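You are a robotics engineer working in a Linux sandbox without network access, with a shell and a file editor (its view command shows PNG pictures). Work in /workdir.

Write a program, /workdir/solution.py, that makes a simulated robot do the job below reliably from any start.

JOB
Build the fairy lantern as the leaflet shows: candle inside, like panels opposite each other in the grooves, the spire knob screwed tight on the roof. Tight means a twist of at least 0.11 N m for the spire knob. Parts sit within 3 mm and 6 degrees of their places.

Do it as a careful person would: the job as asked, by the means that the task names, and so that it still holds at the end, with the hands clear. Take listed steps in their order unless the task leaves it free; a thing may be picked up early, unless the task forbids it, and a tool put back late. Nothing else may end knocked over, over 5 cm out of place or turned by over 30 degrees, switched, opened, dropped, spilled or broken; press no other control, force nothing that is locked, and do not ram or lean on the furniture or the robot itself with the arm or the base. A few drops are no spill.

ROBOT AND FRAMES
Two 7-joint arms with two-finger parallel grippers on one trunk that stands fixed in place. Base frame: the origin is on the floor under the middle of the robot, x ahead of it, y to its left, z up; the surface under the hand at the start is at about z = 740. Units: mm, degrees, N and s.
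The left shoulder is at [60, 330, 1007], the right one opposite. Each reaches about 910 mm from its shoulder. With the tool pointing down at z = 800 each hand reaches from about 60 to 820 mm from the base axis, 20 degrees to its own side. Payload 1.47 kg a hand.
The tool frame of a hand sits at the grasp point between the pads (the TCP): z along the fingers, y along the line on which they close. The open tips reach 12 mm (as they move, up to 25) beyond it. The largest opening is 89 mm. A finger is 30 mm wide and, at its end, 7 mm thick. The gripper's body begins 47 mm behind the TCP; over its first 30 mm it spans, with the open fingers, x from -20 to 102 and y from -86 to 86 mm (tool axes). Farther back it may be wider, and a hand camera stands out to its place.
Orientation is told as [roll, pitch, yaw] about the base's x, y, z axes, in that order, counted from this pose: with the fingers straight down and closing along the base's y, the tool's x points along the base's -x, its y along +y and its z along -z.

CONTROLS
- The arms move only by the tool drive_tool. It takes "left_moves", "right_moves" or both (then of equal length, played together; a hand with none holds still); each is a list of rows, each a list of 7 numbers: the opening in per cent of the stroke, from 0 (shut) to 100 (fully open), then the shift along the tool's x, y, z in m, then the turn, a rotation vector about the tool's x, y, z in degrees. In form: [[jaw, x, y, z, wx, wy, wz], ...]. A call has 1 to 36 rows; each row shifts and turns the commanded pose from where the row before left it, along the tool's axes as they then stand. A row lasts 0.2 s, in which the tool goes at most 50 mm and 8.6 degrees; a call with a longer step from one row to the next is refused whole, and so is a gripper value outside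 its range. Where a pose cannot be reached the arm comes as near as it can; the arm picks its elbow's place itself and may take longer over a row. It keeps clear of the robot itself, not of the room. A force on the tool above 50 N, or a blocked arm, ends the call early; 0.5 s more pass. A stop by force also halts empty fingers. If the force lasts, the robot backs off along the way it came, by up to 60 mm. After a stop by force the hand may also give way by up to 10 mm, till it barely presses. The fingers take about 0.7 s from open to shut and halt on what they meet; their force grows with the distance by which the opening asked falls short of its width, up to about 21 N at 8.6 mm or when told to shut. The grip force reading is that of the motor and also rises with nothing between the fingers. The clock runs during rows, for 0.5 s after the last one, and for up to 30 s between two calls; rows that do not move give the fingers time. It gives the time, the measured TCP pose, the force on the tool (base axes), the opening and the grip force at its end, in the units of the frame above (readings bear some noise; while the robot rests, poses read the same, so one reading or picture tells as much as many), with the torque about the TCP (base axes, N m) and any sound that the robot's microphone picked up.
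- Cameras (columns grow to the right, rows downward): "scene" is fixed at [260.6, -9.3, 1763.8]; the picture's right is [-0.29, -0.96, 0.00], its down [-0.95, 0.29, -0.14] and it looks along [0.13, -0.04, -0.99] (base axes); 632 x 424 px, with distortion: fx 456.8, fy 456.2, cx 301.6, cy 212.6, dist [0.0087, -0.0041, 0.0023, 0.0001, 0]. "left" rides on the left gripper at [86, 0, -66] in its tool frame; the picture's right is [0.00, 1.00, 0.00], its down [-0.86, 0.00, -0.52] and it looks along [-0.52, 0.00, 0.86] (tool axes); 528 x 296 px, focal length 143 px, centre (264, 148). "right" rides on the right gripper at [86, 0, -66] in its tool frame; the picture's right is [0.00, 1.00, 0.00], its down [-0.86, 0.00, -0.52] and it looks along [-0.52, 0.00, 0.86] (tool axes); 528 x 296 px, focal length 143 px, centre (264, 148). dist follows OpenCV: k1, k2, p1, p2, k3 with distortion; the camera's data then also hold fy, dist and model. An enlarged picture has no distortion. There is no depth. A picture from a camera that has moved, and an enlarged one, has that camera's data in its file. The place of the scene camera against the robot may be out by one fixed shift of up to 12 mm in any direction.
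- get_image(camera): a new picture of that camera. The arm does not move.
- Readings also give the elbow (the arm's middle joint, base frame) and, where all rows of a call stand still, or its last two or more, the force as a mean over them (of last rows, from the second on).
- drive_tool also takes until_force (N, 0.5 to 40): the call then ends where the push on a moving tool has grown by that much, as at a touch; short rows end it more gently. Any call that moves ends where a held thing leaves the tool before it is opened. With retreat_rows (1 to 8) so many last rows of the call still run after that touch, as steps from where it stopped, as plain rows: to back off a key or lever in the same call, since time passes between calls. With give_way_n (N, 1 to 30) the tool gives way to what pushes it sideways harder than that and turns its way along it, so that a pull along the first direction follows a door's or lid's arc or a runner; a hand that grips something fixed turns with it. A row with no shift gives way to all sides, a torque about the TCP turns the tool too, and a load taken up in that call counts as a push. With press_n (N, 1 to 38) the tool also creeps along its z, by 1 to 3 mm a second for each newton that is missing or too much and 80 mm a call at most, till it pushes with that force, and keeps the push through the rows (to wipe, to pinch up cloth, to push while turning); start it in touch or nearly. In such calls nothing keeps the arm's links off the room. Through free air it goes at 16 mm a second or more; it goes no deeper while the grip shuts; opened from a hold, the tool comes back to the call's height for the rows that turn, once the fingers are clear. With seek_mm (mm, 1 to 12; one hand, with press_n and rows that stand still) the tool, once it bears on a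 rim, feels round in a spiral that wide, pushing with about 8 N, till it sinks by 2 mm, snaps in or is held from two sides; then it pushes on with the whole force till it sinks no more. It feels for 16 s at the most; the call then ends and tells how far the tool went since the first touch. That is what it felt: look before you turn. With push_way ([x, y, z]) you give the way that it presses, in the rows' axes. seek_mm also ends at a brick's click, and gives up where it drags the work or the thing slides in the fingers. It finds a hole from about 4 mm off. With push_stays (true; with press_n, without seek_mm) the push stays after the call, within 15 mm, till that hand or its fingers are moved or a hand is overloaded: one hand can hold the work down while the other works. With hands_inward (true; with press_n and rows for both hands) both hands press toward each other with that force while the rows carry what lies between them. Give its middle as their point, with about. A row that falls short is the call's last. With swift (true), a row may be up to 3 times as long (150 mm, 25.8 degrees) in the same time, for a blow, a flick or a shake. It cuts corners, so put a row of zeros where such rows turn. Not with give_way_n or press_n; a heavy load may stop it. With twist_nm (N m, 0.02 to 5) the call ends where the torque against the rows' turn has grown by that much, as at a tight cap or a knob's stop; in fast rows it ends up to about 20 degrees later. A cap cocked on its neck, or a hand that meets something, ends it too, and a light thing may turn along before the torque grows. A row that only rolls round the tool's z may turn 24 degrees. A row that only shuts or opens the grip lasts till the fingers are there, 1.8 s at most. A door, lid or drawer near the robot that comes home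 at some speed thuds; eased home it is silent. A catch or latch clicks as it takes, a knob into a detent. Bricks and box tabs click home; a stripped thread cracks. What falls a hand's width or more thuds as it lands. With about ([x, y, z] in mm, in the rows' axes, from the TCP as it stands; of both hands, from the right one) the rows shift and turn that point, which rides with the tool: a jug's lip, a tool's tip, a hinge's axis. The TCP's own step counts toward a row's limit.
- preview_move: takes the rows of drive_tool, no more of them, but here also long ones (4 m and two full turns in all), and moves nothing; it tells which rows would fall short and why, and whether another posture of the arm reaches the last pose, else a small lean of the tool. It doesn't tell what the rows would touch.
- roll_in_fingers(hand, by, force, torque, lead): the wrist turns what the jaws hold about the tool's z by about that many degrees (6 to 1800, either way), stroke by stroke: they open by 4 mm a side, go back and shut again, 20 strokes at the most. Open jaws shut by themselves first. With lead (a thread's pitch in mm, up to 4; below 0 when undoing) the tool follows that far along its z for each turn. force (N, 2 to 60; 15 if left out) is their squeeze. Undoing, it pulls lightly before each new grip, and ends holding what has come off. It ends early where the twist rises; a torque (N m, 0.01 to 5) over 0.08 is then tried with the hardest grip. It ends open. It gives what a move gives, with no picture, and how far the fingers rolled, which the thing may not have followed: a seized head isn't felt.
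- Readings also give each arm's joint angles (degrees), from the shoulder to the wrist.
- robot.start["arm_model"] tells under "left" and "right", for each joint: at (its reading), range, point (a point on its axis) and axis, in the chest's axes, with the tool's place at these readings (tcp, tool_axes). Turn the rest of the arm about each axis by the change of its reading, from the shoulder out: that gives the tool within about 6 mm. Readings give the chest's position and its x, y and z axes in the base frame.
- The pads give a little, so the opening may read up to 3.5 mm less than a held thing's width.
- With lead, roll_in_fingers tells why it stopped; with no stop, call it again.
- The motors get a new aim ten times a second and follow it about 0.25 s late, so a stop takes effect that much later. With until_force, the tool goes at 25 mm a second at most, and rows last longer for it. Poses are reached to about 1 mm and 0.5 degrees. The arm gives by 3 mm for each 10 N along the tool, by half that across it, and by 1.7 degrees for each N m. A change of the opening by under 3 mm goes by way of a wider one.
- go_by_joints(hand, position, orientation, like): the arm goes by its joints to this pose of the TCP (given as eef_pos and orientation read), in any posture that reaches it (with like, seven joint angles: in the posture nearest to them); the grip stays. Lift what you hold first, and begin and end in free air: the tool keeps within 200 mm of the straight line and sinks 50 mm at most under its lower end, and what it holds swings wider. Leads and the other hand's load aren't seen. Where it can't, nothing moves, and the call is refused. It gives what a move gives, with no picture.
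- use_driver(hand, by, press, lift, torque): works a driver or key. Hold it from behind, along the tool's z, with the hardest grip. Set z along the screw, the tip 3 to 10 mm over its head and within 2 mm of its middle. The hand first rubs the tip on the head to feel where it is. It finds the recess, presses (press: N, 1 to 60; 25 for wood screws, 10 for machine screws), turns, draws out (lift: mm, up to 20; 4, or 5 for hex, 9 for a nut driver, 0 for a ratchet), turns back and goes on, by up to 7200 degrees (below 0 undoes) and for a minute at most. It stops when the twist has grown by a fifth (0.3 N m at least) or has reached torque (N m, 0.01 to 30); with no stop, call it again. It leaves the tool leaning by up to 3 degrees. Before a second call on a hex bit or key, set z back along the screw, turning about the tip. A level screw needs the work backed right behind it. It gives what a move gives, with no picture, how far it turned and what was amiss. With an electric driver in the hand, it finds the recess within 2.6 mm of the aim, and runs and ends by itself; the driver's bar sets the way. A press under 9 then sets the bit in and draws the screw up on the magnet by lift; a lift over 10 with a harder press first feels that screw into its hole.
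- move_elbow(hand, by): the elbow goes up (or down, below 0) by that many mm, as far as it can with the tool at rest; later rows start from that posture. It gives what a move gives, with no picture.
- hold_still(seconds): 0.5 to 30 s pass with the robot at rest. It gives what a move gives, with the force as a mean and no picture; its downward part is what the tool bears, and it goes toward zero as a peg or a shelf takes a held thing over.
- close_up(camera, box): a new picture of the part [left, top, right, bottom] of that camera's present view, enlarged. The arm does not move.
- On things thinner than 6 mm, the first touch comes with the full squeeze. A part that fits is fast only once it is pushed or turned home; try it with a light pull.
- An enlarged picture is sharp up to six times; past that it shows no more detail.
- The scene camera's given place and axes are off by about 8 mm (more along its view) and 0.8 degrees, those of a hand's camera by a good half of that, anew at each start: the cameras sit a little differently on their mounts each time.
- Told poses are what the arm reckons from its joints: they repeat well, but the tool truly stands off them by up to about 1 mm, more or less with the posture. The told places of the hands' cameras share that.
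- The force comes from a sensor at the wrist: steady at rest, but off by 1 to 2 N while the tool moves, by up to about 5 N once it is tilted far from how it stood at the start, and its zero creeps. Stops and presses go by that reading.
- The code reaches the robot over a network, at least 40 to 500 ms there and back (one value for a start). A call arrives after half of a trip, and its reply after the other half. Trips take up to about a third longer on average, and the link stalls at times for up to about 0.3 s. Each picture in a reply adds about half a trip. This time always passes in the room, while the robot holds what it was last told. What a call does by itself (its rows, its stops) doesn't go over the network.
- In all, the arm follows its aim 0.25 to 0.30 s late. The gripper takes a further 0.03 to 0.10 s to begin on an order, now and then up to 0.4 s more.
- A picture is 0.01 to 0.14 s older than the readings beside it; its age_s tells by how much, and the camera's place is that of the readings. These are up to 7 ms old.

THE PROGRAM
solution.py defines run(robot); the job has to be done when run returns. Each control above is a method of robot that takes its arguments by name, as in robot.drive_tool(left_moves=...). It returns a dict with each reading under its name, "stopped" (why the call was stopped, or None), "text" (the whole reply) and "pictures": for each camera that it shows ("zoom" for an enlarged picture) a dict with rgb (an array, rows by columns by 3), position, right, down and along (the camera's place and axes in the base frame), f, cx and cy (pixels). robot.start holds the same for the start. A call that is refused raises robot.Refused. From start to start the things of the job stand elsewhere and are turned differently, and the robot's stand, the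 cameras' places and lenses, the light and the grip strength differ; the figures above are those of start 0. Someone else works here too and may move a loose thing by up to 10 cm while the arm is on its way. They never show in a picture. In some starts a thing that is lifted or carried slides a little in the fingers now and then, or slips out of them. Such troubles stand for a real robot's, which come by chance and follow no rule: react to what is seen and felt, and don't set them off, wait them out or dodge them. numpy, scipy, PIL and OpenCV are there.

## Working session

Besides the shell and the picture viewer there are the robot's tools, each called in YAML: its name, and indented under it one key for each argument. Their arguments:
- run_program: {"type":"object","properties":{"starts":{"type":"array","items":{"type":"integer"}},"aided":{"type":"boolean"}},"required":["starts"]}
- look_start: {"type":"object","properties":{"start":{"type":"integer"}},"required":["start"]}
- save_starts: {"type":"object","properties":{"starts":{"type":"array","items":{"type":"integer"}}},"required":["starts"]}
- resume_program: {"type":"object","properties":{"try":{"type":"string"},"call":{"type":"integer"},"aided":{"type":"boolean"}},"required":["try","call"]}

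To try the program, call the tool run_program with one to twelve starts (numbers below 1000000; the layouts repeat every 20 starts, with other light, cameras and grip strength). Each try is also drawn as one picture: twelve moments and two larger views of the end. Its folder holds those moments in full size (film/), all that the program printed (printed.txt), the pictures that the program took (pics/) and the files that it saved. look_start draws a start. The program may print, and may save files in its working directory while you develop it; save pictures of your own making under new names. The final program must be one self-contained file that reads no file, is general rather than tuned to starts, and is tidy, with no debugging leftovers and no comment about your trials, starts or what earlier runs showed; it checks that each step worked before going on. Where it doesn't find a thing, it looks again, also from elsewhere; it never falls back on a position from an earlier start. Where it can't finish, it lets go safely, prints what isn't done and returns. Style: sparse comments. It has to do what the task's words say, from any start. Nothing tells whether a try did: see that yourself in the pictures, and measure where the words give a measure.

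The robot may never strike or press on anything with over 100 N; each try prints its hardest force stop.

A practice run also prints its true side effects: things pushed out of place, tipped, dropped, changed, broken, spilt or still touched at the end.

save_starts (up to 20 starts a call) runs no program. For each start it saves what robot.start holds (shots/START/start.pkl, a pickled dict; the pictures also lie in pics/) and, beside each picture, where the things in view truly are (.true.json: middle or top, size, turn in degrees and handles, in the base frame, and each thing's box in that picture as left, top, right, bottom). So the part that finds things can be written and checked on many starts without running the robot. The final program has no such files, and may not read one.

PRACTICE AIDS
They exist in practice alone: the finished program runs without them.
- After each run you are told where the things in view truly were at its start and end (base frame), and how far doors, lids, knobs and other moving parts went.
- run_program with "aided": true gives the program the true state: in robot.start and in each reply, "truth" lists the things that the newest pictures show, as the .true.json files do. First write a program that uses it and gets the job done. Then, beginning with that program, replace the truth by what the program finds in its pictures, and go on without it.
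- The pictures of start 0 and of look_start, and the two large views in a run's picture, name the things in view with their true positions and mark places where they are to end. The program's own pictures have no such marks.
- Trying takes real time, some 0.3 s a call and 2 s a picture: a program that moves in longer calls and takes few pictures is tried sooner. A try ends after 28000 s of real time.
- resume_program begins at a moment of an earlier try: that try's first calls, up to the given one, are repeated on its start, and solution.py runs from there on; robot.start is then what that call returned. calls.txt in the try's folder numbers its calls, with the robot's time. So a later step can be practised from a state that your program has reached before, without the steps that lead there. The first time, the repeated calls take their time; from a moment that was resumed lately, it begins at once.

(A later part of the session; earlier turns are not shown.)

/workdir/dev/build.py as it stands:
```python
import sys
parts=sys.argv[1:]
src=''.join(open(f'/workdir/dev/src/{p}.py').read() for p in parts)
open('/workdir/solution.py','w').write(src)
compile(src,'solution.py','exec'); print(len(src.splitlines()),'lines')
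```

```bash
cd /workdir; wc -l dev/src/*.py; cat dev/mk.sh; cat dev/src/a_head.py dev/src/b_shapes.py
```

```text
  118 dev/src/a_head.py
  142 dev/src/b_shapes.py
  218 dev/src/c_vision.py
  157 dev/src/d_arm.py
  387 dev/src/e_bench.py
  423 dev/src/f_job.py
   61 dev/src/z_data.py
  107 dev/src/z_debug.py
   27 dev/src/z_exp.py
 1640 total
cd /workdir; python3 dev/build.py a_head b_shapes c_vision d_arm e_bench f_job $@
"""Builds the fairy lantern: candle, posts, moon panels, star panels, roof, spire knob.

Poses are 4x4 matrices in the base frame (mm). A part's own frame has its origin at the
middle of its foot and z up its height.
"""
import collections
import contextlib
import functools
import itertools

import cv2
import numpy as np
from scipy.ndimage import maximum_filter1d
from scipy.spatial import ConvexHull
from scipy.spatial.transform import Rotation

TABLE_Z, BOARD_THICKNESS = 740.0, 11.0
X, Y, Z = np.eye(3)
DOWN = np.diag([-1.0, 1.0, -1.0])


class Trouble(Exception):
    """A step cannot go on as planned."""


class OutOfReach(Trouble):
    """An arm does not get to a pose."""


class Lost(Trouble):
    """A part has to be looked for again."""

    def __init__(self, part, why):
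        super().__init__(f"a {part.kind.name} {why}")
        self.part = part


# ---------------------------------------------------------------- geometry

def norm(v):
    return np.linalg.norm(v, axis=-1)


def dot(a, b):
    return np.sum(a * b, axis=-1)


def unit(v):
    v = np.asarray(v, float)
    return v / np.maximum(norm(v), 1e-9)[..., None]


def wrap(angle, period=360.0):
    return (angle + period / 2) % period - period / 2


def rot(degrees):
    return cv2.Rodrigues(np.radians(np.asarray(degrees, float)))[0]


def rotvec(R):
    return Rotation.from_matrix(R[:3, :3]).as_rotvec(degrees=True)


def rot_between(a, b):
    return rot(unit(np.cross(a, b)) * angle_between(a, b))


def angle_between(a, b):
    return np.degrees(np.arctan2(norm(np.cross(a, b)), np.dot(a, b)))


def heading(v):
    return np.degrees(np.arctan2(v[1], v[0]))


def pose(p=(0, 0, 0), R=np.eye(3)):
    T = np.eye(4)
    T[:3, :3], T[:3, 3] = R, p
    return T


def inv(T):
    return np.linalg.inv(T)


def carry(T, points):
    return np.asarray(points, float) @ T[:3, :3].T + T[:3, 3]


def shifted(T, by):
    return pose(T[:3, 3] + by, T[:3, :3])


def at_height(T, z):
    return shifted(T, Z * (z - T[2, 3]))


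def twisted(T, twist, about):
    """T shifted by twist[:3] and turned by twist[3:] (degrees) about a point."""
    R = rot(twist[3:])
    return pose(about + twist[:3] - R @ about, R) @ T


def lean(T):
    return angle_between(T[:3, 2], Z)


def tool_axes(yaw, pitch=0.0):
    """Fingers down; a positive pitch tips the hand so that its camera rises."""
    return rot(Z * yaw) @ rot(Y * pitch) @ DOWN


def yaw_and_tip(R):
    tip = rot_between(-Z, R[:3, 2])
    return heading(-tip.T @ R[:3, 0]), rotvec(tip)


# ---------------------------------------------------------------- shapes

def prism(profile, middle=(0, 0)):
    """Corners of a convex solid with rectangular sections (half x, half y, z)."""
    return np.array([(middle[0] + i * a, middle[1] + j * b, z)
                     for a, b, z in profile for i in (-1, 1) for j in (-1, 1)], float)


def square(profile, middle=(0, 0)):
    return prism([(a, a, z) for a, z in profile], middle)


def lathe(profile, sides=32):
    turn = np.arange(sides) * 2 * np.pi / sides
    return np.array([(r * np.cos(t), r * np.sin(t), z) for r, z in profile for t in turn])


class Shape:
    """A union of convex solids, with sample points along its edges.

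    Marks are the corners of dark holes in upward faces, given anticlockwise.
    """

    def __init__(self, solids, spacing=2.5, marks=()):
        self.corners = np.vstack(solids)
        self.middle = (self.corners.min(0) + self.corners.max(0)) / 2
        self.radius = norm(self.corners - self.middle).max()
        planes, edges = [], []
        for corners in solids:
            hull = ConvexHull(corners)
            planes.append(np.unique(hull.equations.round(5) + 0.0, axis=0))
            normals = hull.equations[:, :3]
            for i, others in enumerate(hull.neighbors):
                for k, j in enumerate(others):
                    if i < j and normals[i] @ normals[j] < 0.9995:
                        a, b = corners[np.delete(hull.simplices[i], k)]
                        edges.append((a, b, normals[i], normals[j], np.zeros(3)))
        for ring in marks:
            for a, b in zip(ring, np.roll(ring, -1, 0)):
                edges.append((a, b, Z, Z, unit(np.cross(Z, b - a))))
        self.planes = np.vstack(planes)
        self.first_plane = np.cumsum([0] + [len(p) for p in planes[:-1]])
        rows = []
        for a, b, n1, n2, hole in edges:
            count = max(1, round(norm(b - a) / spacing))
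            along = (np.arange(count)[:, None] + 0.5) / count
            shared = np.r_[unit(b - a), n1, n2, hole, norm(b - a) / count]
            rows.append(np.c_[a + (b - a) * along, np.tile(shared, (count, 1))])
        rows = np.vstack(rows)
        self.point, self.tangent, self.face1, self.face2, self.hole = np.split(rows[:, :15], 5, 1)
        self.length = rows[:, 15]
        self.is_mark = self.hole.any(1)
        self.is_crease = self.is_mark | (dot(self.face1, self.face2) < 0.85)
        self.outward = np.where(self.is_mark[:, None], self.hole, self.face1 + self.face2)

    def edges_from(self, eye):
        """For each sample: the sight line, the way across the edge, and how many of its faces show."""
        sight = unit(self.point - eye)
        across = unit(np.cross(self.tangent, sight))
        across *= np.sign(dot(across, self.outward))[..., None]
        return sight, across, (dot(sight, self.face1) < 0) * 1 + (dot(sight, self.face2) < 0)

    def blocks(self, eye, points):
        """Whether the shape lies on the lines from the eye to the points (own frame)."""
        blocked = norm(np.cross(unit(points - eye), self.middle - eye)) < self.radius
        if blocked.any():
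            start = self.planes[:, :3] @ eye + self.planes[:, 3]
            slope = (points[blocked] - eye) @ self.planes[:, :3].T + 1e-12
            t = -start / slope
            enter = np.maximum.reduceat(np.where(slope < 0, t, 0.0), self.first_plane, 1)
            leave = np.minimum.reduceat(np.where(slope > 0, t, 1.0), self.first_plane, 1)
            blocked[blocked] = (np.maximum(enter, 0) < np.minimum(leave, 1)).any(1)
        return blocked

    def distance(self, points):
        """A lower bound of the points' distance from the shape, below 0 inside."""
        side = points @ self.planes[:, :3].T + self.planes[:, 3]
        return np.maximum.reduceat(side, self.first_plane, 1).min(1)


class Kind(Shape):
    """A kind of part.

    Symmetry is the turn about z that leaves it the same, 0 if it is round. The rough solid and the
    main colours are what a search looks for. Cut-outs are points (y, z) that tell which way up it is.
    """

    def __init__(self, name, symmetry, solids, rough, main_colours, other_colours=(), cutouts=(), **options):
        super().__init__(solids, **options)
        self.name, self.symmetry, self.height = name, symmetry, self.corners[:, 2].max()
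        self.main_colours, self.colours = main_colours, main_colours + other_colours
        self.rough = Shape([rough], spacing=self.radius / 3)
        self.cutouts = np.array([(0, side * y, z) for y, z in cutouts for side in (-1, 1)])
        self.flip = pose(Z * self.height, rot(X * 180))


QUADRANTS = np.array([(1, 1), (-1, 1), (-1, -1), (1, -1)])
POST_PITCH, TENON, RECESS_DEPTH, ROOF_TOP = 85.0, 10.0, 6.0, 60.0

BASE = Kind("base", 90, [square([(65, 0), (65, 2), (63, 6)]), square([(59, 6), (59, 20)])],
            square([(59, 6), (59, 20)]), ("green",), ("brown", "tile"),
            marks=[np.c_[q * POST_PITCH / 2 + QUADRANTS * 5.45, [20] * 4] for q in QUADRANTS])
POST = Kind("post", 90,
            [square([(3.4, 0), (5, 1.6), (5, 118.4), (3.4, 120)])]
            + [square([(2.4, 10), (3.4, 11), (3.4, 109), (2.4, 110)], q * 5.65) for q in QUADRANTS],
            square([(9, 10), (9, 115)]), ("green",), spacing=2.0)
MOON, STAR = (Kind(name, 180, [prism([(1.6, 34.3, 0), (1.6, 37.3, 3), (1.6, 37.3, 99)])],
                   prism([(1.5, 37, 12), (1.5, 37, 99)]), (colour,), cutouts=cutouts, spacing=1.5)
              for name, colour, cutouts in (("moon panel", "purple", ((3, 36), (8, 37), (14, 41))),
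                                            ("star panel", "amber", ((0, 65), (9, 37), (14, 56)))))
CANDLE = Kind("candle", 0,
              [lathe([(16.7, 0), (18.5, 1.8), (18.5, 35), (16.7, 37)]),
               lathe([(2.2, 37), (4, 41.7), (2.8, 47.8), (0.5, 53)], 16)],
              lathe([(18.5, 0), (18.5, 37)], 8), ("cream", "glare"), ("amber",), spacing=1.5)
KNOB = Kind("spire knob", 0,
            [lathe([(11.9, 0), (13.6, 1.7), (13.6, 13.6), (4.4, 18.4)]),
             lathe([(3.1, 18.4), (6.4, 24.6), (0.7, 38)], 16)],
            lathe([(13.5, 0), (13.5, 14), (3, 30)], 8), ("amber",), ("glare",), spacing=1.2)
ROOF = Kind("roof", 90,
            [square([(61, 0), (61, 14)]), square([(58, 14), (15, 40)]), square([(15, 40), (15, 59.4), (14.4, 60)]),
             lathe([(3, 60), (3, 67), (2.2, 68)], 12)],
            square([(58, 14), (15, 40)]), ("tile",), ("green", "amber"))


def tip_reach(opening):
    """How far the finger tips stand beyond the TCP; they swing on 55 mm links."""
    return np.sqrt(55.0 ** 2 - (opening / 2 - 8.9) ** 2) - 30.0


@functools.lru_cache(None)
def fingers(opening):
    """Both fingers in the tool frame, for a whole number of mm."""
    tip, half = tip_reach(opening), opening / 2
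    sections = ((15, 8, tip, 8, tip - 46), (10, 15, tip - 10, 15, tip - 46), (16, 22, tip - 36, 45, -75))
    return Shape([np.array([(i * a, side * (half + j * thick), z) for thick, z in ((t0, z0), (t1, z1))
                            for i in (-1, 1) for j in (0, 1)])
                  for a, t0, z0, t1, z1 in sections for side in (-1, 1)], spacing=8)


HAND = Shape([prism([(22, 50, -47), (40, 55, -90), (50, 55, -150), (50, 55, -260)]),
              prism([(25, 24, -47), (25, 24, -110)], (85, 0))], spacing=15)
COLUMN = Shape([lathe([(64, 0), (64, 340)], 16)], spacing=30)
```

```bash
cd /workdir; cat dev/src/c_vision.py dev/src/d_arm.py
```

```text
# ---------------------------------------------------------------- vision

# Middle and spread of log(red / green) and log(blue / green), with the board as neutral.
COLOURS = {
    "green": (-0.02, -0.48, 0.045, 0.12),
    "purple": (0.39, 0.45, 0.10, 0.18),
    "amber": (0.32, -0.82, 0.06, 0.16),
    "tile": (0.35, -0.24, 0.04, 0.06),
    "cream": (0.10, -0.18, 0.025, 0.045),
    "brown": (0.20, -0.13, 0.035, 0.04),
    "wood": (0.21, -0.31, 0.03, 0.055),
    "grey": (0.01, -0.01, 0.03, 0.05),
}


def sample(image, pixels):
    flat = pixels.reshape(-1, 2).astype(np.float32)
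    grid = np.resize(flat, (len(flat) // 1024 + 1, 1024, 2))
    values = cv2.remap(image, grid, None, cv2.INTER_LINEAR, borderMode=cv2.BORDER_REPLICATE)
    return values.reshape(-1, *image.shape[2:])[:len(flat)].reshape(*pixels.shape[:-1], *image.shape[2:])


class View:
    """A hand camera's picture, placed by the tool's pose and the arm's present calibration."""

    def __init__(self, arm, picture):
        self.arm, self.tool, self.fingers = arm, arm.tool, fingers(round(arm.opening))
        self.f, self.centre = picture["f"], np.array([picture["cx"], picture["cy"]]) - 0.5
        self.rgb = cv2.GaussianBlur(picture["rgb"].astype(np.float32), (0, 0), 0.7)
        self.size = np.array(self.rgb.shape[1::-1])
        self.maps = {}

    @property
    def pose(self):
        return self.tool @ self.arm.mount

    def project(self, points):
        seen = carry(inv(self.pose), points)
        return seen[..., :2] / np.maximum(seen[..., 2:], 1) * self.f + self.centre

    def shows(self, points, others=()):
        """Whether the points are in the picture and hidden neither by the fingers nor by the others."""
        pixels = self.project(points)
        clear = ((pixels > 3) & (pixels < self.size - 4)).all(-1)
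        for shape, T in [(self.fingers, self.tool), *others]:
            clear[clear] = ~shape.blocks(carry(inv(T), self.pose[:3, 3]), carry(inv(T), points[clear]))
        return clear

    def chroma(self):
        logs = np.log(self.rgb * self.arm.balance.astype(np.float32) + 5)
        return logs[..., 0] - logs[..., 1], logs[..., 2] - logs[..., 1]

    def map(self, colours):
        """For each pixel, how likely it has one of the colours."""
        key = colours, tuple(self.arm.balance)
        if key not in self.maps:
            u, v = self.chroma()
            likes = {name: (1 + (((u - a) / da) ** 2 + ((v - b) / db) ** 2) / 6) ** -4
                     for name, (a, b, da, db) in COLOURS.items()}
            likes["cream"] *= np.clip((self.rgb[..., 0] - 45) / 40, 0, 1) ** 2
            likes["glare"] = 5 * np.clip((self.rgb[..., 0] - 238) / 12, 0, 1) * np.clip((u - v - 0.03) / 0.04, 0, 1)
            self.maps[key] = sum(likes[name] for name in colours) / (sum(likes.values()) + 0.003)
        return self.maps[key]


class Edges:
    """A part's expected edges in a view, with the picture's edges found across each of them."""

    def __init__(self, kind, T, view, spread, others, sunk):
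        eye = carry(inv(T), view.pose[:3, 3])
        sight, across, faces = kind.edges_from(eye)
        keep = (faces == 1) | ((faces == 2) & kind.is_crease & (kind.is_mark | (spread < 1.5)))
        keep &= kind.point[:, 2] >= sunk
        near = kind.point + 0.1 * across - 0.6 * sight
        keep[keep] = ~kind.blocks(eye, near[keep])
        keep[keep] = view.shows(carry(T, near[keep]), others)
        point, across, sight = kind.point[keep], across[keep], sight[keep]
        self.view, self.point, self.across = view, carry(T, point), across @ T[:3, :3].T
        self.outer = ~kind.blocks(eye, point + across + 300 * sight) | kind.is_mark[keep]
        pixel = view.project(self.point)
        way = view.project(self.point + 0.1 * self.across) * 10 - pixel * 10
        scale = norm(way)[:, None]
        self.length = kind.length[keep] * norm(np.cross(kind.tangent[keep], sight))
        self.weight = self.length * np.where(self.outer, 1, 0.3) / (8 + 20 / scale[:, 0] ** 2)
        self.spread = np.maximum(spread, 0.7 / scale)
        step = np.maximum(self.spread / 3.5, 0.6 / scale)
        offsets = np.arange(-12, 13) * step

        def along(image, at):
            return sample(image, pixel[:, None] + at[..., None] * way[:, None])

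        profile = along(view.rgb, offsets)
        slope = norm(profile[:, 2:] - profile[:, :-2])
        before, here, after = slope[:, :-2], slope[:, 1:-1], slope[:, 2:]
        peak = (here > before) & (here >= after)
        self.offset = offsets[:, 2:-2] + step * peak * (after - before) / np.maximum(
            2 * (2 * here - before - after), 1e-6)
        contrast = here / (norm(profile[:, 2:-2]) + 40) * np.maximum(1, 1 / (step * scale))
        gap = np.maximum(1.2 * step, 2 / scale)
        inside = along(view.map(kind.colours), self.offset - gap)
        outside = along(view.map(kind.colours), self.offset + gap) * ~kind.is_mark[keep, None]
        self.merit = (peak * contrast ** 2 / (contrast ** 2 + 0.08 ** 2) * (0.03 + inside)
                      * (1 - 0.8 * outside * self.outer[:, None]))

    def match(self, moved):
        """How sure each sample is of an edge, and that edge's offset, once the samples have moved so far."""
        share = self.merit * np.exp(-0.5 * ((self.offset - moved[:, None]) / self.spread) ** 2)
        total = share.sum(1)
        return total / (total + 0.1), (share * self.offset).sum(1) / (total + 1e-9)

    def slopes(self, frame):
        """How the samples move across their edges with a shift and a turn along the frame's axes."""
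        arm, across = carry(inv(frame), self.point), self.across @ frame[:3, :3]
        return np.c_[across, np.radians(np.cross(arm, across))]


class Fit:
    """Fits a part's pose to the edges in some views.

    The pose may leave the guess by about `freedom` (mm and degrees, along the frame's axes); the search
    begins `begin` away from it. The lowest `sunk` mm of the part are taken as hidden. `riders` are the kinds
    and places of parts that move with it. With `calibrate`, the camera's mount is fitted too. `score` is the
    share of the outline that was found, `seen` its length.
    """

    def __init__(self, kind, guess, views, freedom, frame=None, others=(), sunk=0.0, riders=(),
                 begin=np.zeros(6), spread=5.0, calibrate=False):
        frame = guess @ pose(kind.middle) if frame is None else frame
        stiffness = np.r_[freedom, [5, 5, 5, 0.35, 0.35, 0.35] if calibrate else [1e-4] * 6] ** -2.0
        state, mount = np.r_[begin, np.zeros(6)], views[0].arm.mount

        def placed():
            return frame @ pose(state[:3], rot(state[3:6])) @ inv(frame) @ guess

        for spread in np.geomspace(spread, 0.35, 2 + round(2 * np.log(spread / 0.35))):
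            group = [(kind, placed())] + [(rider, placed() @ place) for rider, place in riders]
            found = [Edges(*member, view, spread, [*others, *group[:k], *group[k + 1:]], sunk)
                     for view in views for k, member in enumerate(group)]
            slopes = [np.c_[e.slopes(frame @ pose(state[:3])), -e.slopes(e.view.pose)] for e in found]
            change = np.zeros(12)
            for _ in range(5):
                matrix, vector = np.diag(stiffness), -stiffness * state
                for edges, J in zip(found, slopes):
                    sure, offset = edges.match(J @ change)
                    weighted = J.T * (sure * edges.weight / max(1, spread) ** 2)
                    matrix, vector = matrix + weighted @ J, vector + weighted @ offset
                change = np.linalg.solve(matrix, vector)
            turn = rotvec(rot(change[3:6]) @ rot(state[3:6]))
            state += change
            state[3:6] = turn
            if calibrate:
                views[0].arm.mount = mount @ pose(state[6:9], rot(state[9:]))
        self.guess, self.pose, self.moved = guess, placed(), state[:6]
        matched, outline = [], []
        for edges, J in zip(found, slopes):
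            edges.spread = np.maximum(edges.spread, 0.6)
            matched.append(edges.match(J @ change)[0] @ (edges.length * edges.outer))
            outline.append(edges.length @ edges.outer)
        matched, outline = np.reshape([matched, outline], (2, len(views), -1)).sum(2)
        self.scores, self.seen = matched / (outline + 3), sum(outline)
        self.score = sum(matched) / (self.seen + 15)


KICKS = np.array([(1, 0, 0, 0, 1, 1), (0, 1, 0, -1, 0, -1), (0, 0, 1, 1, -1, 0)])


def best_fit(kind, guesses, views, freedom, **options):
    """The best fit from several guesses, shaken to get off edges that only look right."""
    best = max((Fit(kind, guess, views, freedom, **options) for guess in guesses), key=lambda fit: fit.score)
    options["spread"] = 1.4
    for kick in np.r_[KICKS, -KICKS] * np.minimum(freedom, 2.0):
        trial = Fit(kind, best.guess, views, freedom, begin=best.moved + kick, **options)
        if trial.score > best.score + 0.01:
            best = trial
    return best


def search(kind, views, rests, region):
    """Likely poses of a part, best first, by the contrast of its colours across its rough outline.

    Each rest is a pose that the part may have, wherever it is in the region (x0, x1, y0, y1).
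    """
    step = np.clip(kind.rough.radius / 8, 3.5, 8)
    grid = np.mgrid[region[0]:region[1]:step, region[2]:region[3]:step].reshape(2, -1).T
    maps = [view.map(kind.main_colours) for view in views]
    nearby = [cv2.dilate(cv2.blur(m, (3, 3)), np.ones((int(2 * step),) * 2)) for m in maps]
    ranked = []
    for rest in rests:
        middles = np.c_[grid, np.full(len(grid), carry(rest, kind.rough.middle)[2])]
        shown = np.array([view.shows(middles) for view in views])
        hits = np.array([sample(m, view.project(middles)) for m, view in zip(nearby, views)])
        likely = (hits * shown).sum(0) > 0.45 * shown.sum(0)
        origins, shown = middles[likely] - rest[:3, :3] @ kind.rough.middle, shown[:, likely]
        total = np.zeros(len(origins))
        for view, colour, here in zip(views, maps, shown):
            if here.any():
                eyes = (view.pose[:3, 3] - origins[here]) @ rest[:3, :3]
                sight, across, faces = kind.rough.edges_from(eyes[:, None])
                length = (faces == 1) * kind.rough.length * np.sqrt(1.001 - dot(sight, kind.rough.tangent) ** 2)
                which, edge = np.nonzero(length)
                point = origins[here][which] + kind.rough.point[edge] @ rest[:3, :3].T
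                gap = 0.8 * step * across[which, edge] @ rest[:3, :3].T
                contrast = sample(colour, view.project(point - gap)) - sample(colour, view.project(point + gap))
                total[here] += np.bincount(which, contrast * length[which, edge]) / length.sum(1)
        total /= shown.sum(0) + 0.5
        ranked += [(total[i], pose(origins[i], rest[:3, :3])) for i in np.argsort(-total)[:150] if total[i] > 0.08]
    return apart(sorted(ranked, key=lambda entry: -entry[0]), kind, 22)


def apart(ranked, kind, distance):
    """The (score, pose) pairs that are not within that distance of an earlier one."""
    kept = []
    for score, T in ranked:
        if all(norm(carry(T, kind.middle) - carry(other, kind.middle)) > distance for _, other in kept):
            kept.append((score, T))
    return kept
# ---------------------------------------------------------------- arms

STROKE, STRAIGHT_ELBOW = 88.8, 23.0
ROOM = np.array([1, 1.5, 1, 1.5, 1, 1.5, 1])
MOUNT = pose((86, 0, -66), rot(-Y * 31.13) @ rot(Z * 90))


class Linkage:
    """One arm's kinematics, for choosing postures."""

    def __init__(self, model, chest):
        self.at = np.array(model["at"], float)
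        self.points = np.array(model["point"], float) + chest
        self.axes = unit(model["axis"])
        self.limits = np.array(model["range"], float)
        self.limits[3, 0] = STRAIGHT_ELBOW
        self.tool = pose(np.array(model["tcp"]) + chest, np.array(model["tool_axes"]).T)
        self.sense = np.sign(self.axes[0, 2])

    def bearing(self, T):
        return heading(T[:3, 3] - self.points[0])

    def forward(self, joints):
        T, points, axes = np.eye(4), [], []
        for point, axis, angle in zip(self.points, self.axes, joints - self.at):
            points.append(carry(T, point))
            axes.append(T[:3, :3] @ axis)
            R = rot(axis * angle)
            T = T @ pose(point - R @ point, R)
        return T @ self.tool, np.array(points), np.array(axes)

    def posture(self, T):
        """Elbow-up joint angles for a tool pose, and their least margin to the limits."""
        bearing, yaw = self.bearing(T), yaw_and_tip(T)[0]
        joints = np.array([self.sense * bearing, 5, 0, 120, 0, 55, wrap(self.sense * (bearing - yaw) + 180)])
        ease = np.array([1, 1, 0.3, 1, 0.7, 1, 1])
        for _ in range(60):
            now, points, axes = self.forward(joints)
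            error = np.r_[T[:3, 3] - now[:3, 3], 300 * np.radians(rotvec(T[:3, :3] @ now[:3, :3].T))]
            if norm(error) < 0.5:
                joints[6] = wrap(joints[6])
                return joints, (np.minimum(joints - self.limits[:, 0], self.limits[:, 1] - joints) * ROOM).min()
            J = np.r_[np.cross(axes, now[:3, 3] - points).T, 300 * axes.T] * ease
            step = np.degrees(ease * (J.T @ np.linalg.solve(J @ J.T + 400 * np.eye(6), error)))
            joints = joints + step * min(1, 20 / np.abs(step).max())
        return joints, -180.0


class Arm:
    """`aim` is the commanded pose of the tool, `hold` the pose of its load in the tool's frame."""

    def __init__(self, robot, side):
        self.robot, self.side = robot, side
        self.linkage = Linkage(robot.start["arm_model"][side], np.array(robot.start["chest position"]))
        self.mount = MOUNT.copy()
        self.balance = np.ones(3)
        self.read(robot.start)
        self.aim, self.jaw = self.tool, STROKE
        self.load, self.hold, self.width, self.parked = None, None, 0.0, False
        self.outward = np.sign(self.linkage.points[0, 1])

    def read(self, reply):
        if self.side + "_eef_pos" in reply:
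            def get(name):
                return np.array(reply[f"{self.side}_{name}"], float)
            turn = Rotation.from_euler("xyz", get("orientation"), degrees=True).as_matrix()
            self.tool = pose(get("eef_pos"), turn @ DOWN)
            self.force, self.moment = get("wrist_force"), get("moment")
            self.opening, self.joints, self.elbow = float(get("opening")), get("joint angles"), get("elbow")
        return reply

    def row(self, step=np.eye(4)):
        return [float(v) for v in (min(100, 100 * self.jaw / STROKE), *step[:3, 3] / 1000, *rotvec(step))]

    def drive(self, rows, **options):
        """Plays the rows; returns why they were stopped, or None."""
        for first in range(0, len(rows), 36):
            moves = {self.side + "_moves": rows[first:first + 36]}
            stopped = self.read(self.robot.drive_tool(**moves, **options))["stopped"]
            if stopped:
                self.aim = self.tool
                return stopped
        return None

    def line(self, start, goal, joints, step):
        """Poses along a straight line, turning the way round that the last joint allows."""
        (yaw0, tip0), (yaw1, tip1) = yaw_and_tip(start), yaw_and_tip(goal)
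        shift, turn = goal[:3, 3] - start[:3, 3], wrap(yaw1 - yaw0)
        if abs(turn) > 15 or norm(shift[:2]) > 40:
            end = self.linkage.posture(goal)[0]
            swing = wrap(self.linkage.bearing(goal) - self.linkage.bearing(start))
            allowed = swing - self.linkage.sense * (end[6] - joints[6])
            turn, joints = allowed + wrap(turn - allowed), end
        count = int(np.ceil(max(norm(shift) / step, (abs(turn) + norm(tip1 - tip0)) / 8, 1e-3)))
        return [pose(start[:3, 3] + s * shift, rot(tip0 + s * (tip1 - tip0)) @ tool_axes(yaw0 + s * turn))
                for s in np.arange(1, count + 1) / count], joints

    def move(self, *goals, step=40.0, rest=0, **options):
        path, joints = [self.aim], self.joints
        for goal in goals:
            more, joints = self.line(path[-1], goal, joints, step)
            path += more
        self.aim = path[-1]
        rows = [self.row(inv(a) @ b) for a, b in zip(path, path[1:])]
        stopped = self.drive(rows + [self.row()] * rest, **options)
        if self.off(self.aim) > 12:
            self.aim = self.tool
        return stopped

    def off(self, goal):
        """How far the tool is from a pose, a degree counting as 1.5 mm."""
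        return max(norm(self.tool[:3, 3] - goal[:3, 3]), 1.5 * norm(rotvec(inv(goal) @ self.tool)))

    def feel(self, goal, force=6.0):
        """Goes straight toward a pose until the tool touches something; returns whether it did."""
        start, way = self.aim, unit(goal[:3, 3] - self.aim[:3, 3])
        touched = self.move(shifted(start, goal[:3, 3] - start[:3, 3]), step=5, until_force=force)
        if touched:
            self.aim = shifted(start, way * (way @ (self.tool[:3, 3] - start[:3, 3])))
        return bool(touched)

    def seek(self):
        """Presses down and feels round for the hole."""
        self.drive([self.row()] * 2, press_n=6, seek_mm=3, push_way=(-self.aim[2, :3]).tolist())
        self.aim = self.tool

    def swing(self, goal):
        """Goes by joints into the elbow-up posture."""
        angles = Rotation.from_matrix(goal[:3, :3] @ DOWN).as_euler("xyz", degrees=True)
        self.read(self.robot.go_by_joints(hand=self.side, position=goal[:3, 3].tolist(), orientation=angles.tolist(),
                                          like=self.linkage.posture(goal)[0].tolist()))
        self.aim = goal if self.off(goal) < 4 else self.tool

    def grip(self, opening):
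        self.jaw = opening
        self.drive([self.row()] * 2)

    def aiming_at(self, point, distance, yaw, pitch=0.0):
        """The tool pose that puts the point in the middle of the picture."""
        R = tool_axes(yaw, pitch)
        return pose(point - R @ carry(self.mount, Z * distance), R)

    def look(self, points, margin=12.0):
        """A picture, enlarged to hold the points with that margin (mm) round them."""
        whole = self.robot.start["pictures"][self.side]
        size = np.array(whole["rgb"].shape[1::-1], float)
        seen = carry(inv(self.tool @ self.mount), points)
        depth = np.maximum(seen[:, 2:], 20)
        pixels = seen[:, :2] / depth * whole["f"] + (whole["cx"], whole["cy"])
        low = np.clip(pixels - margin * whole["f"] / depth, 0, size).min(0)
        high = np.clip(pixels + margin * whole["f"] / depth, 0, size).max(0)
        half = size / 2 * np.clip(((high - low) / size).max(), 1 / 6, 0.98)
        middle = np.clip((low + high) / 2, half, size - half)
        box = np.r_[middle - half, middle + half].round().astype(int).tolist()
        return View(self, self.read(self.robot.close_up(camera=self.side, box=box))["pictures"]["zoom"])
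```

```bash
cd /workdir; cat dev/src/e_bench.py
```

```text
# ---------------------------------------------------------------- the bench

HIGH = 1090.0
BENCH = (120, 780, -600, 560)
STATIONS = {"left": ((500, 380), (350, 230), (500, 80)), "right": ((430, -370), (500, -220), (360, -70))}
NUMBERS = {ROOF: 1, POST: 4, MOON: 2, STAR: 2, KNOB: 1, CANDLE: 1}
RACK_DEPTH = {POST: 11.0, MOON: 17.0, STAR: 17.0}
SURE, FOUND, GLIMPSED = 0.72, 0.5, 0.3
NEVER = 1000.0


class Part:
    """A part where it was last seen; `place` is where it belongs on the base, once it is built in."""

    def __init__(self, kind, T):
        self.kind, self.pose, self.place, self.origin = kind, T, None, T

    @property
    def middle(self):
        return carry(self.pose, self.kind.middle)

    @property
    def corners(self):
        return carry(self.pose, self.kind.corners)


def gap(a, A, b, B):
    """About the distance between two placed shapes."""
    rough = norm(carry(A, a.middle) - carry(B, b.middle)) - a.radius - b.radius
    if rough > 60:
        return rough
    between = inv(A) @ B
    return min(a.distance(carry(between, b.point)).min(), b.distance(carry(inv(between), a.point)).min())


def turns(kind):
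    """The turns that leave a part as it is."""
    round_z = [pose(R=rot(Z * angle)) for angle in range(0, 360, kind.symmetry or 30)]
    return round_z + [kind.flip @ turn for turn in round_z if kind is POST]


def resting(kind, R, z):
    return pose(Z * (z - (kind.corners @ R[2]).min()), R)


def right_way_up(kind, T, views):
    """A post is the same either way up; a fallen panel shows which is its foot by its cut-outs."""
    def solid(S):
        points = carry(S, kind.cutouts)
        return sum(sample(view.map(kind.colours), view.project(points)).sum() for view in views)

    if kind is POST:
        return min(T, T @ kind.flip, key=lean)
    return min(T, T @ kind.flip, key=solid) if len(kind.cutouts) and lean(T) > 30 else T


def turned_over(kind, T, tilt, count):
    """An upright pose tilted in `count` directions about the part's body."""
    body = carry(T, kind.rough.middle)
    return [twisted(T, np.r_[0, 0, 0, rot(Z * 360 * k / count) @ X * tilt], body) for k in range(count)]


class Bench:
    """Knows what stands where, and takes the arms about between it."""

    def __init__(self, robot):
        self.robot, self.arms = robot, [Arm(robot, "left"), Arm(robot, "right")]
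        self.base, self.parts, self.board, self.board_z = None, [], None, TABLE_Z + BOARD_THICKNESS
        feet = [arm.linkage.points[0, :2] for arm in self.arms] + [(-40, 0)]
        self.fixtures = [(COLUMN, pose((*foot, TABLE_Z))) for foot in feet]

    def partner(self, arm):
        return self.arms[arm is self.arms[0]]

    def others(self, *but):
        for arm in self.arms:
            if arm.load:
                arm.load.pose = arm.tool @ arm.hold
        for part in self.parts:
            if part.place is not None:
                part.pose = self.base.pose @ part.place
        return [(part.kind, part.pose) for part in self.parts if part not in but]

    def setting(self, kind, part, T):
        """What hides a loose part at a pose, and what moves with it, as options of a fit."""
        built = [other for other in self.parts if other.place is not None and kind is BASE]
        return dict(others=self.others(part, *built), riders=[(other.kind, other.place) for other in built],
                    sunk=RACK_DEPTH.get(kind, 0) * (lean(T) < 45))

    # ------------------------------------------------------------ moving

    def cost(self, arm, T, opening, but=None):
        """How awkward a tool pose is: near a joint's limit, an obstacle or the other arm, or behind the board."""
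        hand = (fingers(round(opening)), HAND)
        corners = carry(T, np.vstack([piece.corners for piece in hand]))
        if corners[:, 2].min() < TABLE_Z:
            return NEVER
        gaps = [min(gap(piece, T, shape, S) for piece in hand)
                for shape, S in self.others(but, arm.load) + self.fixtures]
        gaps = np.array(gaps + [corners[:, 2].min() - TABLE_Z])
        margin = arm.linkage.posture(T)[1] if gaps.min() > 0 else 0
        if margin < 5:
            return NEVER
        other = self.partner(arm)
        parked = np.linspace(other.linkage.points[0], self.parking(other)[:3, 3], 12)
        room = norm((carry(T, [(0, 0, 0), (0, 0, -250)])[:, None] - parked)[..., :2]).min()
        outward = norm((T @ arm.mount)[:2, 3] - self.base.pose[:2, 3]) - norm(T[:2, 3] - self.base.pose[:2, 3])
        across = -arm.outward * arm.linkage.bearing(T) - 55
        back = carry(self.board[1], self.board[0].corners)[:, 0].max() if self.board else BENCH[1]
        behind = (corners[:, 0] - back - 0.3 * (corners[:, 2] - TABLE_Z)).max()
        excess = np.maximum(0, [(45 - margin) / 6, (200 - room) / 3.5, across / 6, behind / 8])
        return 20 * np.exp(-gaps / 8).sum() + excess @ excess + 0.04 * outward

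    def clear_heights(self, arm, way, floor, reach):
        """For each pose, the height at which the hand and its load pass over what stands within reach of them."""
        carried = [fingers(round(arm.width) if arm.load else 0).point, HAND.point]
        if arm.load:
            carried.append(carry(arm.hold, arm.load.kind.point[::5]))
        points = np.array([carry(at_height(T, 0), np.vstack(carried)) for T in way])
        top = np.full(points.shape[:2], floor)
        self.others()
        for part in self.parts:
            if part is not arm.load:
                may_move = part.place is None and part.kind not in (BASE, *RACK_DEPTH)
                radius = norm((part.corners - part.middle)[:, :2]).max() + max(reach, 110 * may_move)
                near = norm((points - part.middle)[..., :2]) < radius
                top[near] = np.maximum(top[near], part.corners[:, 2].max())
        return (top - points[..., 2]).max(1) + 25

    def low_way(self, arm, way):
        """Carries a load no higher than it has to go."""
        all_known = len(self.parts) > sum(NUMBERS.values())
        heights = self.clear_heights(arm, way, self.board_z + (20 if all_known else POST.height), 30)
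        heights = maximum_filter1d(heights, 3)
        heights[[0, -1]] = np.maximum(heights[[0, -1]], (way[0][2, 3], way[-1][2, 3]))
        heights = np.minimum(np.maximum.accumulate(heights), np.maximum.accumulate(heights[::-1])[::-1])
        return list(map(at_height, way, heights))

    def travel(self, arm, goal):
        """Up, across and down, with the other arm out of the way."""
        if not self.partner(arm).parked:
            self.park(self.partner(arm))
        self.cross(arm, goal)

    def cross(self, arm, goal):
        """Goes straight, or by joints where that keeps the elbow from wandering."""
        def way():
            return [arm.aim] + arm.line(arm.aim, goal, arm.joints, 25)[0]

        def above(T, room=0):
            return at_height(T, max(T[2, 3], clear + room))

        arm.parked, clear = False, self.clear_heights(arm, way(), TABLE_Z + 100, 200).max()
        joints, margin = arm.linkage.posture(above(goal, 50))
        far = not arm.load and margin > 10 and np.abs(joints - arm.joints).max() > 70
        for by_joints in (far, not far):
            try:
                if by_joints:
                    if arm.aim[2, 3] < clear + 49:
                        arm.move(above(arm.aim, 50))
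                    arm.swing(above(goal, 50))
                    stopped = arm.move(goal, rest=2)
                elif arm.load:
                    stopped = arm.move(*self.low_way(arm, way()), goal, rest=2, step=30)
                else:
                    stopped = arm.move(above(arm.aim), above(goal), goal, rest=2, step=45)
            except self.robot.Refused:
                continue
            self.check_grip(arm)
            if not stopped and arm.off(goal) < 8:
                return
            arm.aim = arm.tool
        raise OutOfReach(f"the {arm.side} arm does not reach its goal")

    def check_grip(self, arm):
        if arm.load and arm.opening < max(arm.jaw + 1.2, arm.width - 6):
            self.others()
            part, arm.load = arm.load, None
            raise Lost(part, "slipped out of the fingers")

    def parking(self, arm):
        if arm.outward > 0:
            return pose((430, 620, HIGH), tool_axes(180))
        return pose((520, min(-340, self.base.pose[1, 3] - 430) if self.base else -340, HIGH), tool_axes(180))

    def park(self, arm):
        self.cross(arm, self.parking(arm))
        arm.parked = True

    def wake(self):
        for arm in self.arms:
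            arm.move(at_height(arm.tool, HIGH))
            arm.swing(self.parking(arm))
            arm.parked = True

    # ------------------------------------------------------------ looking

    def pictures(self, arm, viewpoints, points, margin=20.0):
        """Yields a view of the points from each viewpoint that the arm gets to."""
        if not arm.load:
            arm.jaw = STROKE
        for T in viewpoints:
            if arm.linkage.posture(T)[1] >= 5:
                with contextlib.suppress(OutOfReach):
                    self.travel(arm, T)
                    yield arm.look(points, margin)

    def survey(self):
        """Pictures of the whole bench from above."""
        return [view for arm in self.arms for x, y in STATIONS[arm.side]
                for view in self.pictures(arm, [arm.aiming_at(np.array([x, y, TABLE_Z]), 430, 90, 30)],
                                          prism([(330, 200, TABLE_Z)], (450, y - 20)), 0)]

    def look_round(self, arm, part, points, count=2, distance=270.0):
        """Views of the points from viewpoints that show a part from different sides."""
        options, others = [], self.others(part, arm.load)
        outline = carry(part.pose, part.kind.rough.point)
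        for yaw, pitch in itertools.product(range(15, 360, 30), (0, 30, -15)):
            T = arm.aiming_at(part.middle, distance, yaw, pitch)
            eye, hidden = (T @ arm.mount)[:3, 3], np.zeros(len(outline), bool)
            for shape, S in others:
                hidden |= shape.blocks(carry(inv(S), eye), carry(inv(S), outline))
            turn = abs(wrap(yaw - yaw_and_tip(arm.aim)[0]))
            cost = self.cost(arm, T, STROKE) + 20 * hidden.mean() + 0.01 * turn + 12 * bool(pitch)
            options.append((cost, eye - part.middle, T))
        chosen = []
        for cost, side, T in sorted(options, key=lambda option: option[0]):
            if cost < NEVER and all(angle_between(side, earlier) > 28 for earlier, _ in chosen):
                chosen.append((side, T))
        views = list(itertools.islice(self.pictures(arm, [T for _, T in chosen[:count + 2]], points), count))
        if not views:
            raise Trouble(f"a {part.kind.name} cannot be seen from near")
        return views

    def rests(self, kind, fallen):
        """The poses in which a loose part may rest, apart from where."""
        levels = [self.board_z + 2 * (kind in RACK_DEPTH)] + [TABLE_Z] * (kind.symmetry == 0)
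        if kind.symmetry == 0:
            attitudes = [np.eye(3)] + [rot(Z * yaw) @ rot(X * 90) for yaw in range(0, 360, 60)]
        else:
            attitudes = [rot(Z * yaw) for yaw in range(0, kind.symmetry, 30 if kind is POST else 10)]
        if fallen:
            levels = [TABLE_Z, self.board_z, self.board_z + 10, self.board_z + BASE.height]
            edges = {POST: [np.eye(3)], ROOF: [np.eye(3), rot(Z * 45)]}.get(kind, [np.eye(3), rot(X * 90)])
            attitudes += [rot(Z * yaw) @ rot(Y * tilt) @ edge for edge in edges if kind.symmetry
                          for tilt in (20, 40, 60, 75, 90) for yaw in range(0, 360 if tilt < 90 else 180, 15)]
        return [resting(kind, R, z) for R in attitudes for z in levels]

    def recognise(self, kind, guess, views, but=None):
        """The best fit of a loose part near a guess, which may have it turned wrongly."""
        views = [view for view in views if view.shows(carry(guess, kind.rough.corners)).mean() > 0.4] or views
        options, others = self.setting(kind, but, guess), []
        freedom = [10, 10, 10, 15, 15, 15] if lean(guess) > 8 else [10, 10, 5, 4, 4, 15]
        if kind.symmetry == 0:
            upright = pose(carry(guess, kind.rough.middle) - kind.rough.middle)
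            others = [upright, *turned_over(kind, upright, 35, 6), *turned_over(kind, upright, 90, 10)]
            freedom = [10, 10, 10, 20, 20, 1e-3]
        elif kind is POST:
            others = [guess @ pose(R=rot(Z * yaw)) for yaw in (22, 45, 68)]
        fit = best_fit(kind, [guess], views, freedom, **options)
        if others and fit.score < SURE:
            fit = best_fit(kind, [fit.pose, *others], views, freedom, **options)
        fit.pose = right_way_up(kind, fit.pose, views)
        return fit

    def spot(self, kind, views, count, region=BENCH, lost=None, guesses=()):
        """The poses of up to `count` parts of a kind that are not known yet, best first."""
        known, fallen = self.setting(kind, lost, np.eye(4))["others"], lost not in (None, self.base)

        def is_new(T):
            return all(shape.distance(carry(inv(S) @ T, [kind.rough.middle]))[0] > 1.5 for shape, S in known)

        candidates = [T for _, T in search(kind, views, self.rests(kind, fallen), region) if is_new(T)]
        fits = [self.recognise(kind, T, views, lost) for T in [*guesses, *candidates[:count + 3 + 4 * fallen]]]
        ranked = sorted(((fit.score, fit.pose) for fit in fits if fit.score > FOUND and is_new(fit.pose)),
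                        key=lambda entry: -entry[0])
        return [T for _, T in apart(ranked, kind, 15)[:count]]

    def take_stock(self, views):
        for kind, number in NUMBERS.items():
            missing = number - sum(part.kind is kind for part in self.parts)
            if missing:
                self.parts += [Part(kind, T) for T in self.spot(kind, views, missing)]

    def examine(self, arm, part):
        """Measures a loose part from near; returns the views."""
        views = self.look_round(arm, part, part.corners)
        fit = self.recognise(part.kind, part.pose, views, part)
        if fit.scores.min() < FOUND:
            raise Lost(part, "is not where it was")
        part.pose = fit.pose
        return views

    def find_again(self, part, guesses=()):
        """Looks round where a part was, then over the whole bench."""
        (x, y), before = part.middle[:2], part.pose
        arm = min(self.arms, key=lambda arm: abs(y - 0.8 * arm.linkage.points[0, 1]) + 400 * bool(arm.load))
        part.pose = pose((x, y, self.board_z), rot(Z * heading(before[:3, 0])))
        views = self.look_round(arm, part, prism([(150, 150, self.board_z + 20)], (x, y)), count=3, distance=330)
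        found = self.spot(part.kind, views, 1, (x - 190, x + 190, y - 190, y + 190), part, guesses)
        found = found or self.spot(part.kind, self.survey(), 1, lost=part)
        if not found:
            if part is not self.base:
                self.parts.remove(part)
            raise Trouble(f"a {part.kind.name} is nowhere to be seen")
        part.pose = found[0]
        if part is self.base:
            part.pose = max((found[0] @ turn for turn in turns(BASE)), key=lambda T: T[:3, 0] @ before[:3, 0])

    # ------------------------------------------------------------ getting to know the bench

    def explore(self):
        self.wake()
        for _ in range(2):
            views = self.survey()
            for arm in self.arms:
                arm.balance = board_balance([view for view in views if view.arm is arm])
            found = self.spot(BASE, views, 1)
            if found:
                break
        else:
            raise Trouble("the base is nowhere to be seen")
        self.base = Part(BASE, found[0])
        self.parts.append(self.base)
        for arm in self.arms[::-1]:
            self.calibrate(arm)
        self.board_z = self.base.pose[2, 3]
        self.take_stock(views)
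        self.board = find_board(views, self.base.pose)
        self.fixtures.append(self.board)
        for part in self.parts:
            if part.kind in RACK_DEPTH:
                stand = prism([(30, 25 + part.kind.corners[:, 1].max() / 2, z) for z in (-5, RACK_DEPTH[part.kind])])
                self.fixtures.append((Shape([stand], spacing=10), part.pose))

    def calibrate(self, arm):
        """Finds how the camera sits on the hand, from views of the base at many turns of the wrist."""
        for _ in range(3):
            top, viewpoints = carry(self.base.pose, Z * BASE.height), []
            for turn, pitch, distance, aside in ((45, 0, 220, 0), (135, 0, 200, 110), (135, 0, 200, -110),
                                                 (130, 0, 85, 0), (130, 30, 140, 0), (230, 30, 140, 0),
                                                 (225, 0, 220, 0), (310, 0, 85, 0)):
                R = tool_axes(arm.linkage.bearing(pose(top)) + arm.outward * turn, pitch)
                viewpoints.append(pose(top + R @ (0, aside, -distance), R))
            views = list(self.pictures(arm, viewpoints, self.base.corners))
            level = pose(self.base.pose[:3, 3], rot(Z * wrap(heading(self.base.pose[:3, 0]), 90)))
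            arm.mount = MOUNT
            fit = Fit(BASE, level, views, [20, 20, 10, 0.1, 0.1, 10], spread=7, calibrate=True)
            if abs(fit.pose[2, 3] - self.board_z) < 4:
                arm.mount = MOUNT
                fit = Fit(BASE, at_height(fit.pose, self.board_z), views, [20, 20, 0.2, 0.1, 0.1, 10], spread=7,
                          calibrate=True)
            if fit.scores.min() > FOUND:
                self.base.pose = fit.pose
                return
            arm.mount = MOUNT
            self.find_again(self.base)
        raise Trouble(f"the {arm.side} camera does not show the base well")


def board_balance(views):
    """Channel gains that make the board grey: it is the bluest of the bright things."""
    pixels = np.vstack([view.rgb[::3, ::3].reshape(-1, 3) for view in views]) + 1
    pixels = pixels[(pixels.min(1) > np.percentile(pixels.min(1), 60)) & (pixels.max(1) < 250)]
    blueness = pixels[:, 2] / pixels[:, 0]
    pixels = pixels[blueness > 0.96 * np.percentile(blueness, 90)]
    return np.median(pixels[:, 1:2] / pixels, axis=0)


def find_board(views, base):
    """The board as a box: the bright grey patch round the base."""
    step, z = 2.0, base[2, 3]
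    grid = np.mgrid[BENCH[0]:BENCH[1]:step, BENCH[2]:BENCH[3]:step, z:z + 1].transpose(1, 2, 3, 0)[:, :, 0]
    votes = np.zeros(grid.shape[:2])
    for view in views:
        pixels = view.project(grid)
        inside = ((pixels > 0) & (pixels < view.size - 1)).all(-1)
        bright = sample(view.rgb[..., 2], pixels) > 0.55 * np.median(view.rgb[..., 0])
        votes += inside * bright * (sample(view.map(("grey",)), pixels) - 0.5)
    _, labels = cv2.connectedComponents(cv2.morphologyEx((votes > 0.1).astype(np.uint8), cv2.MORPH_OPEN, np.ones((3, 3))))
    near = labels[(norm(grid - base[:3, 3]) < 130) & (labels > 0)]
    patch = grid[labels == np.bincount(near, minlength=1).argmax()][:, :2]
    middle, size, angle = cv2.minAreaRect(patch.astype(np.float32))
    box = prism([(size[0] / 2 + 3, size[1] / 2 + 3, height) for height in (TABLE_Z - 5, z)])
    return Shape([box], spacing=4), pose((*middle, 0), rot(Z * angle))
```

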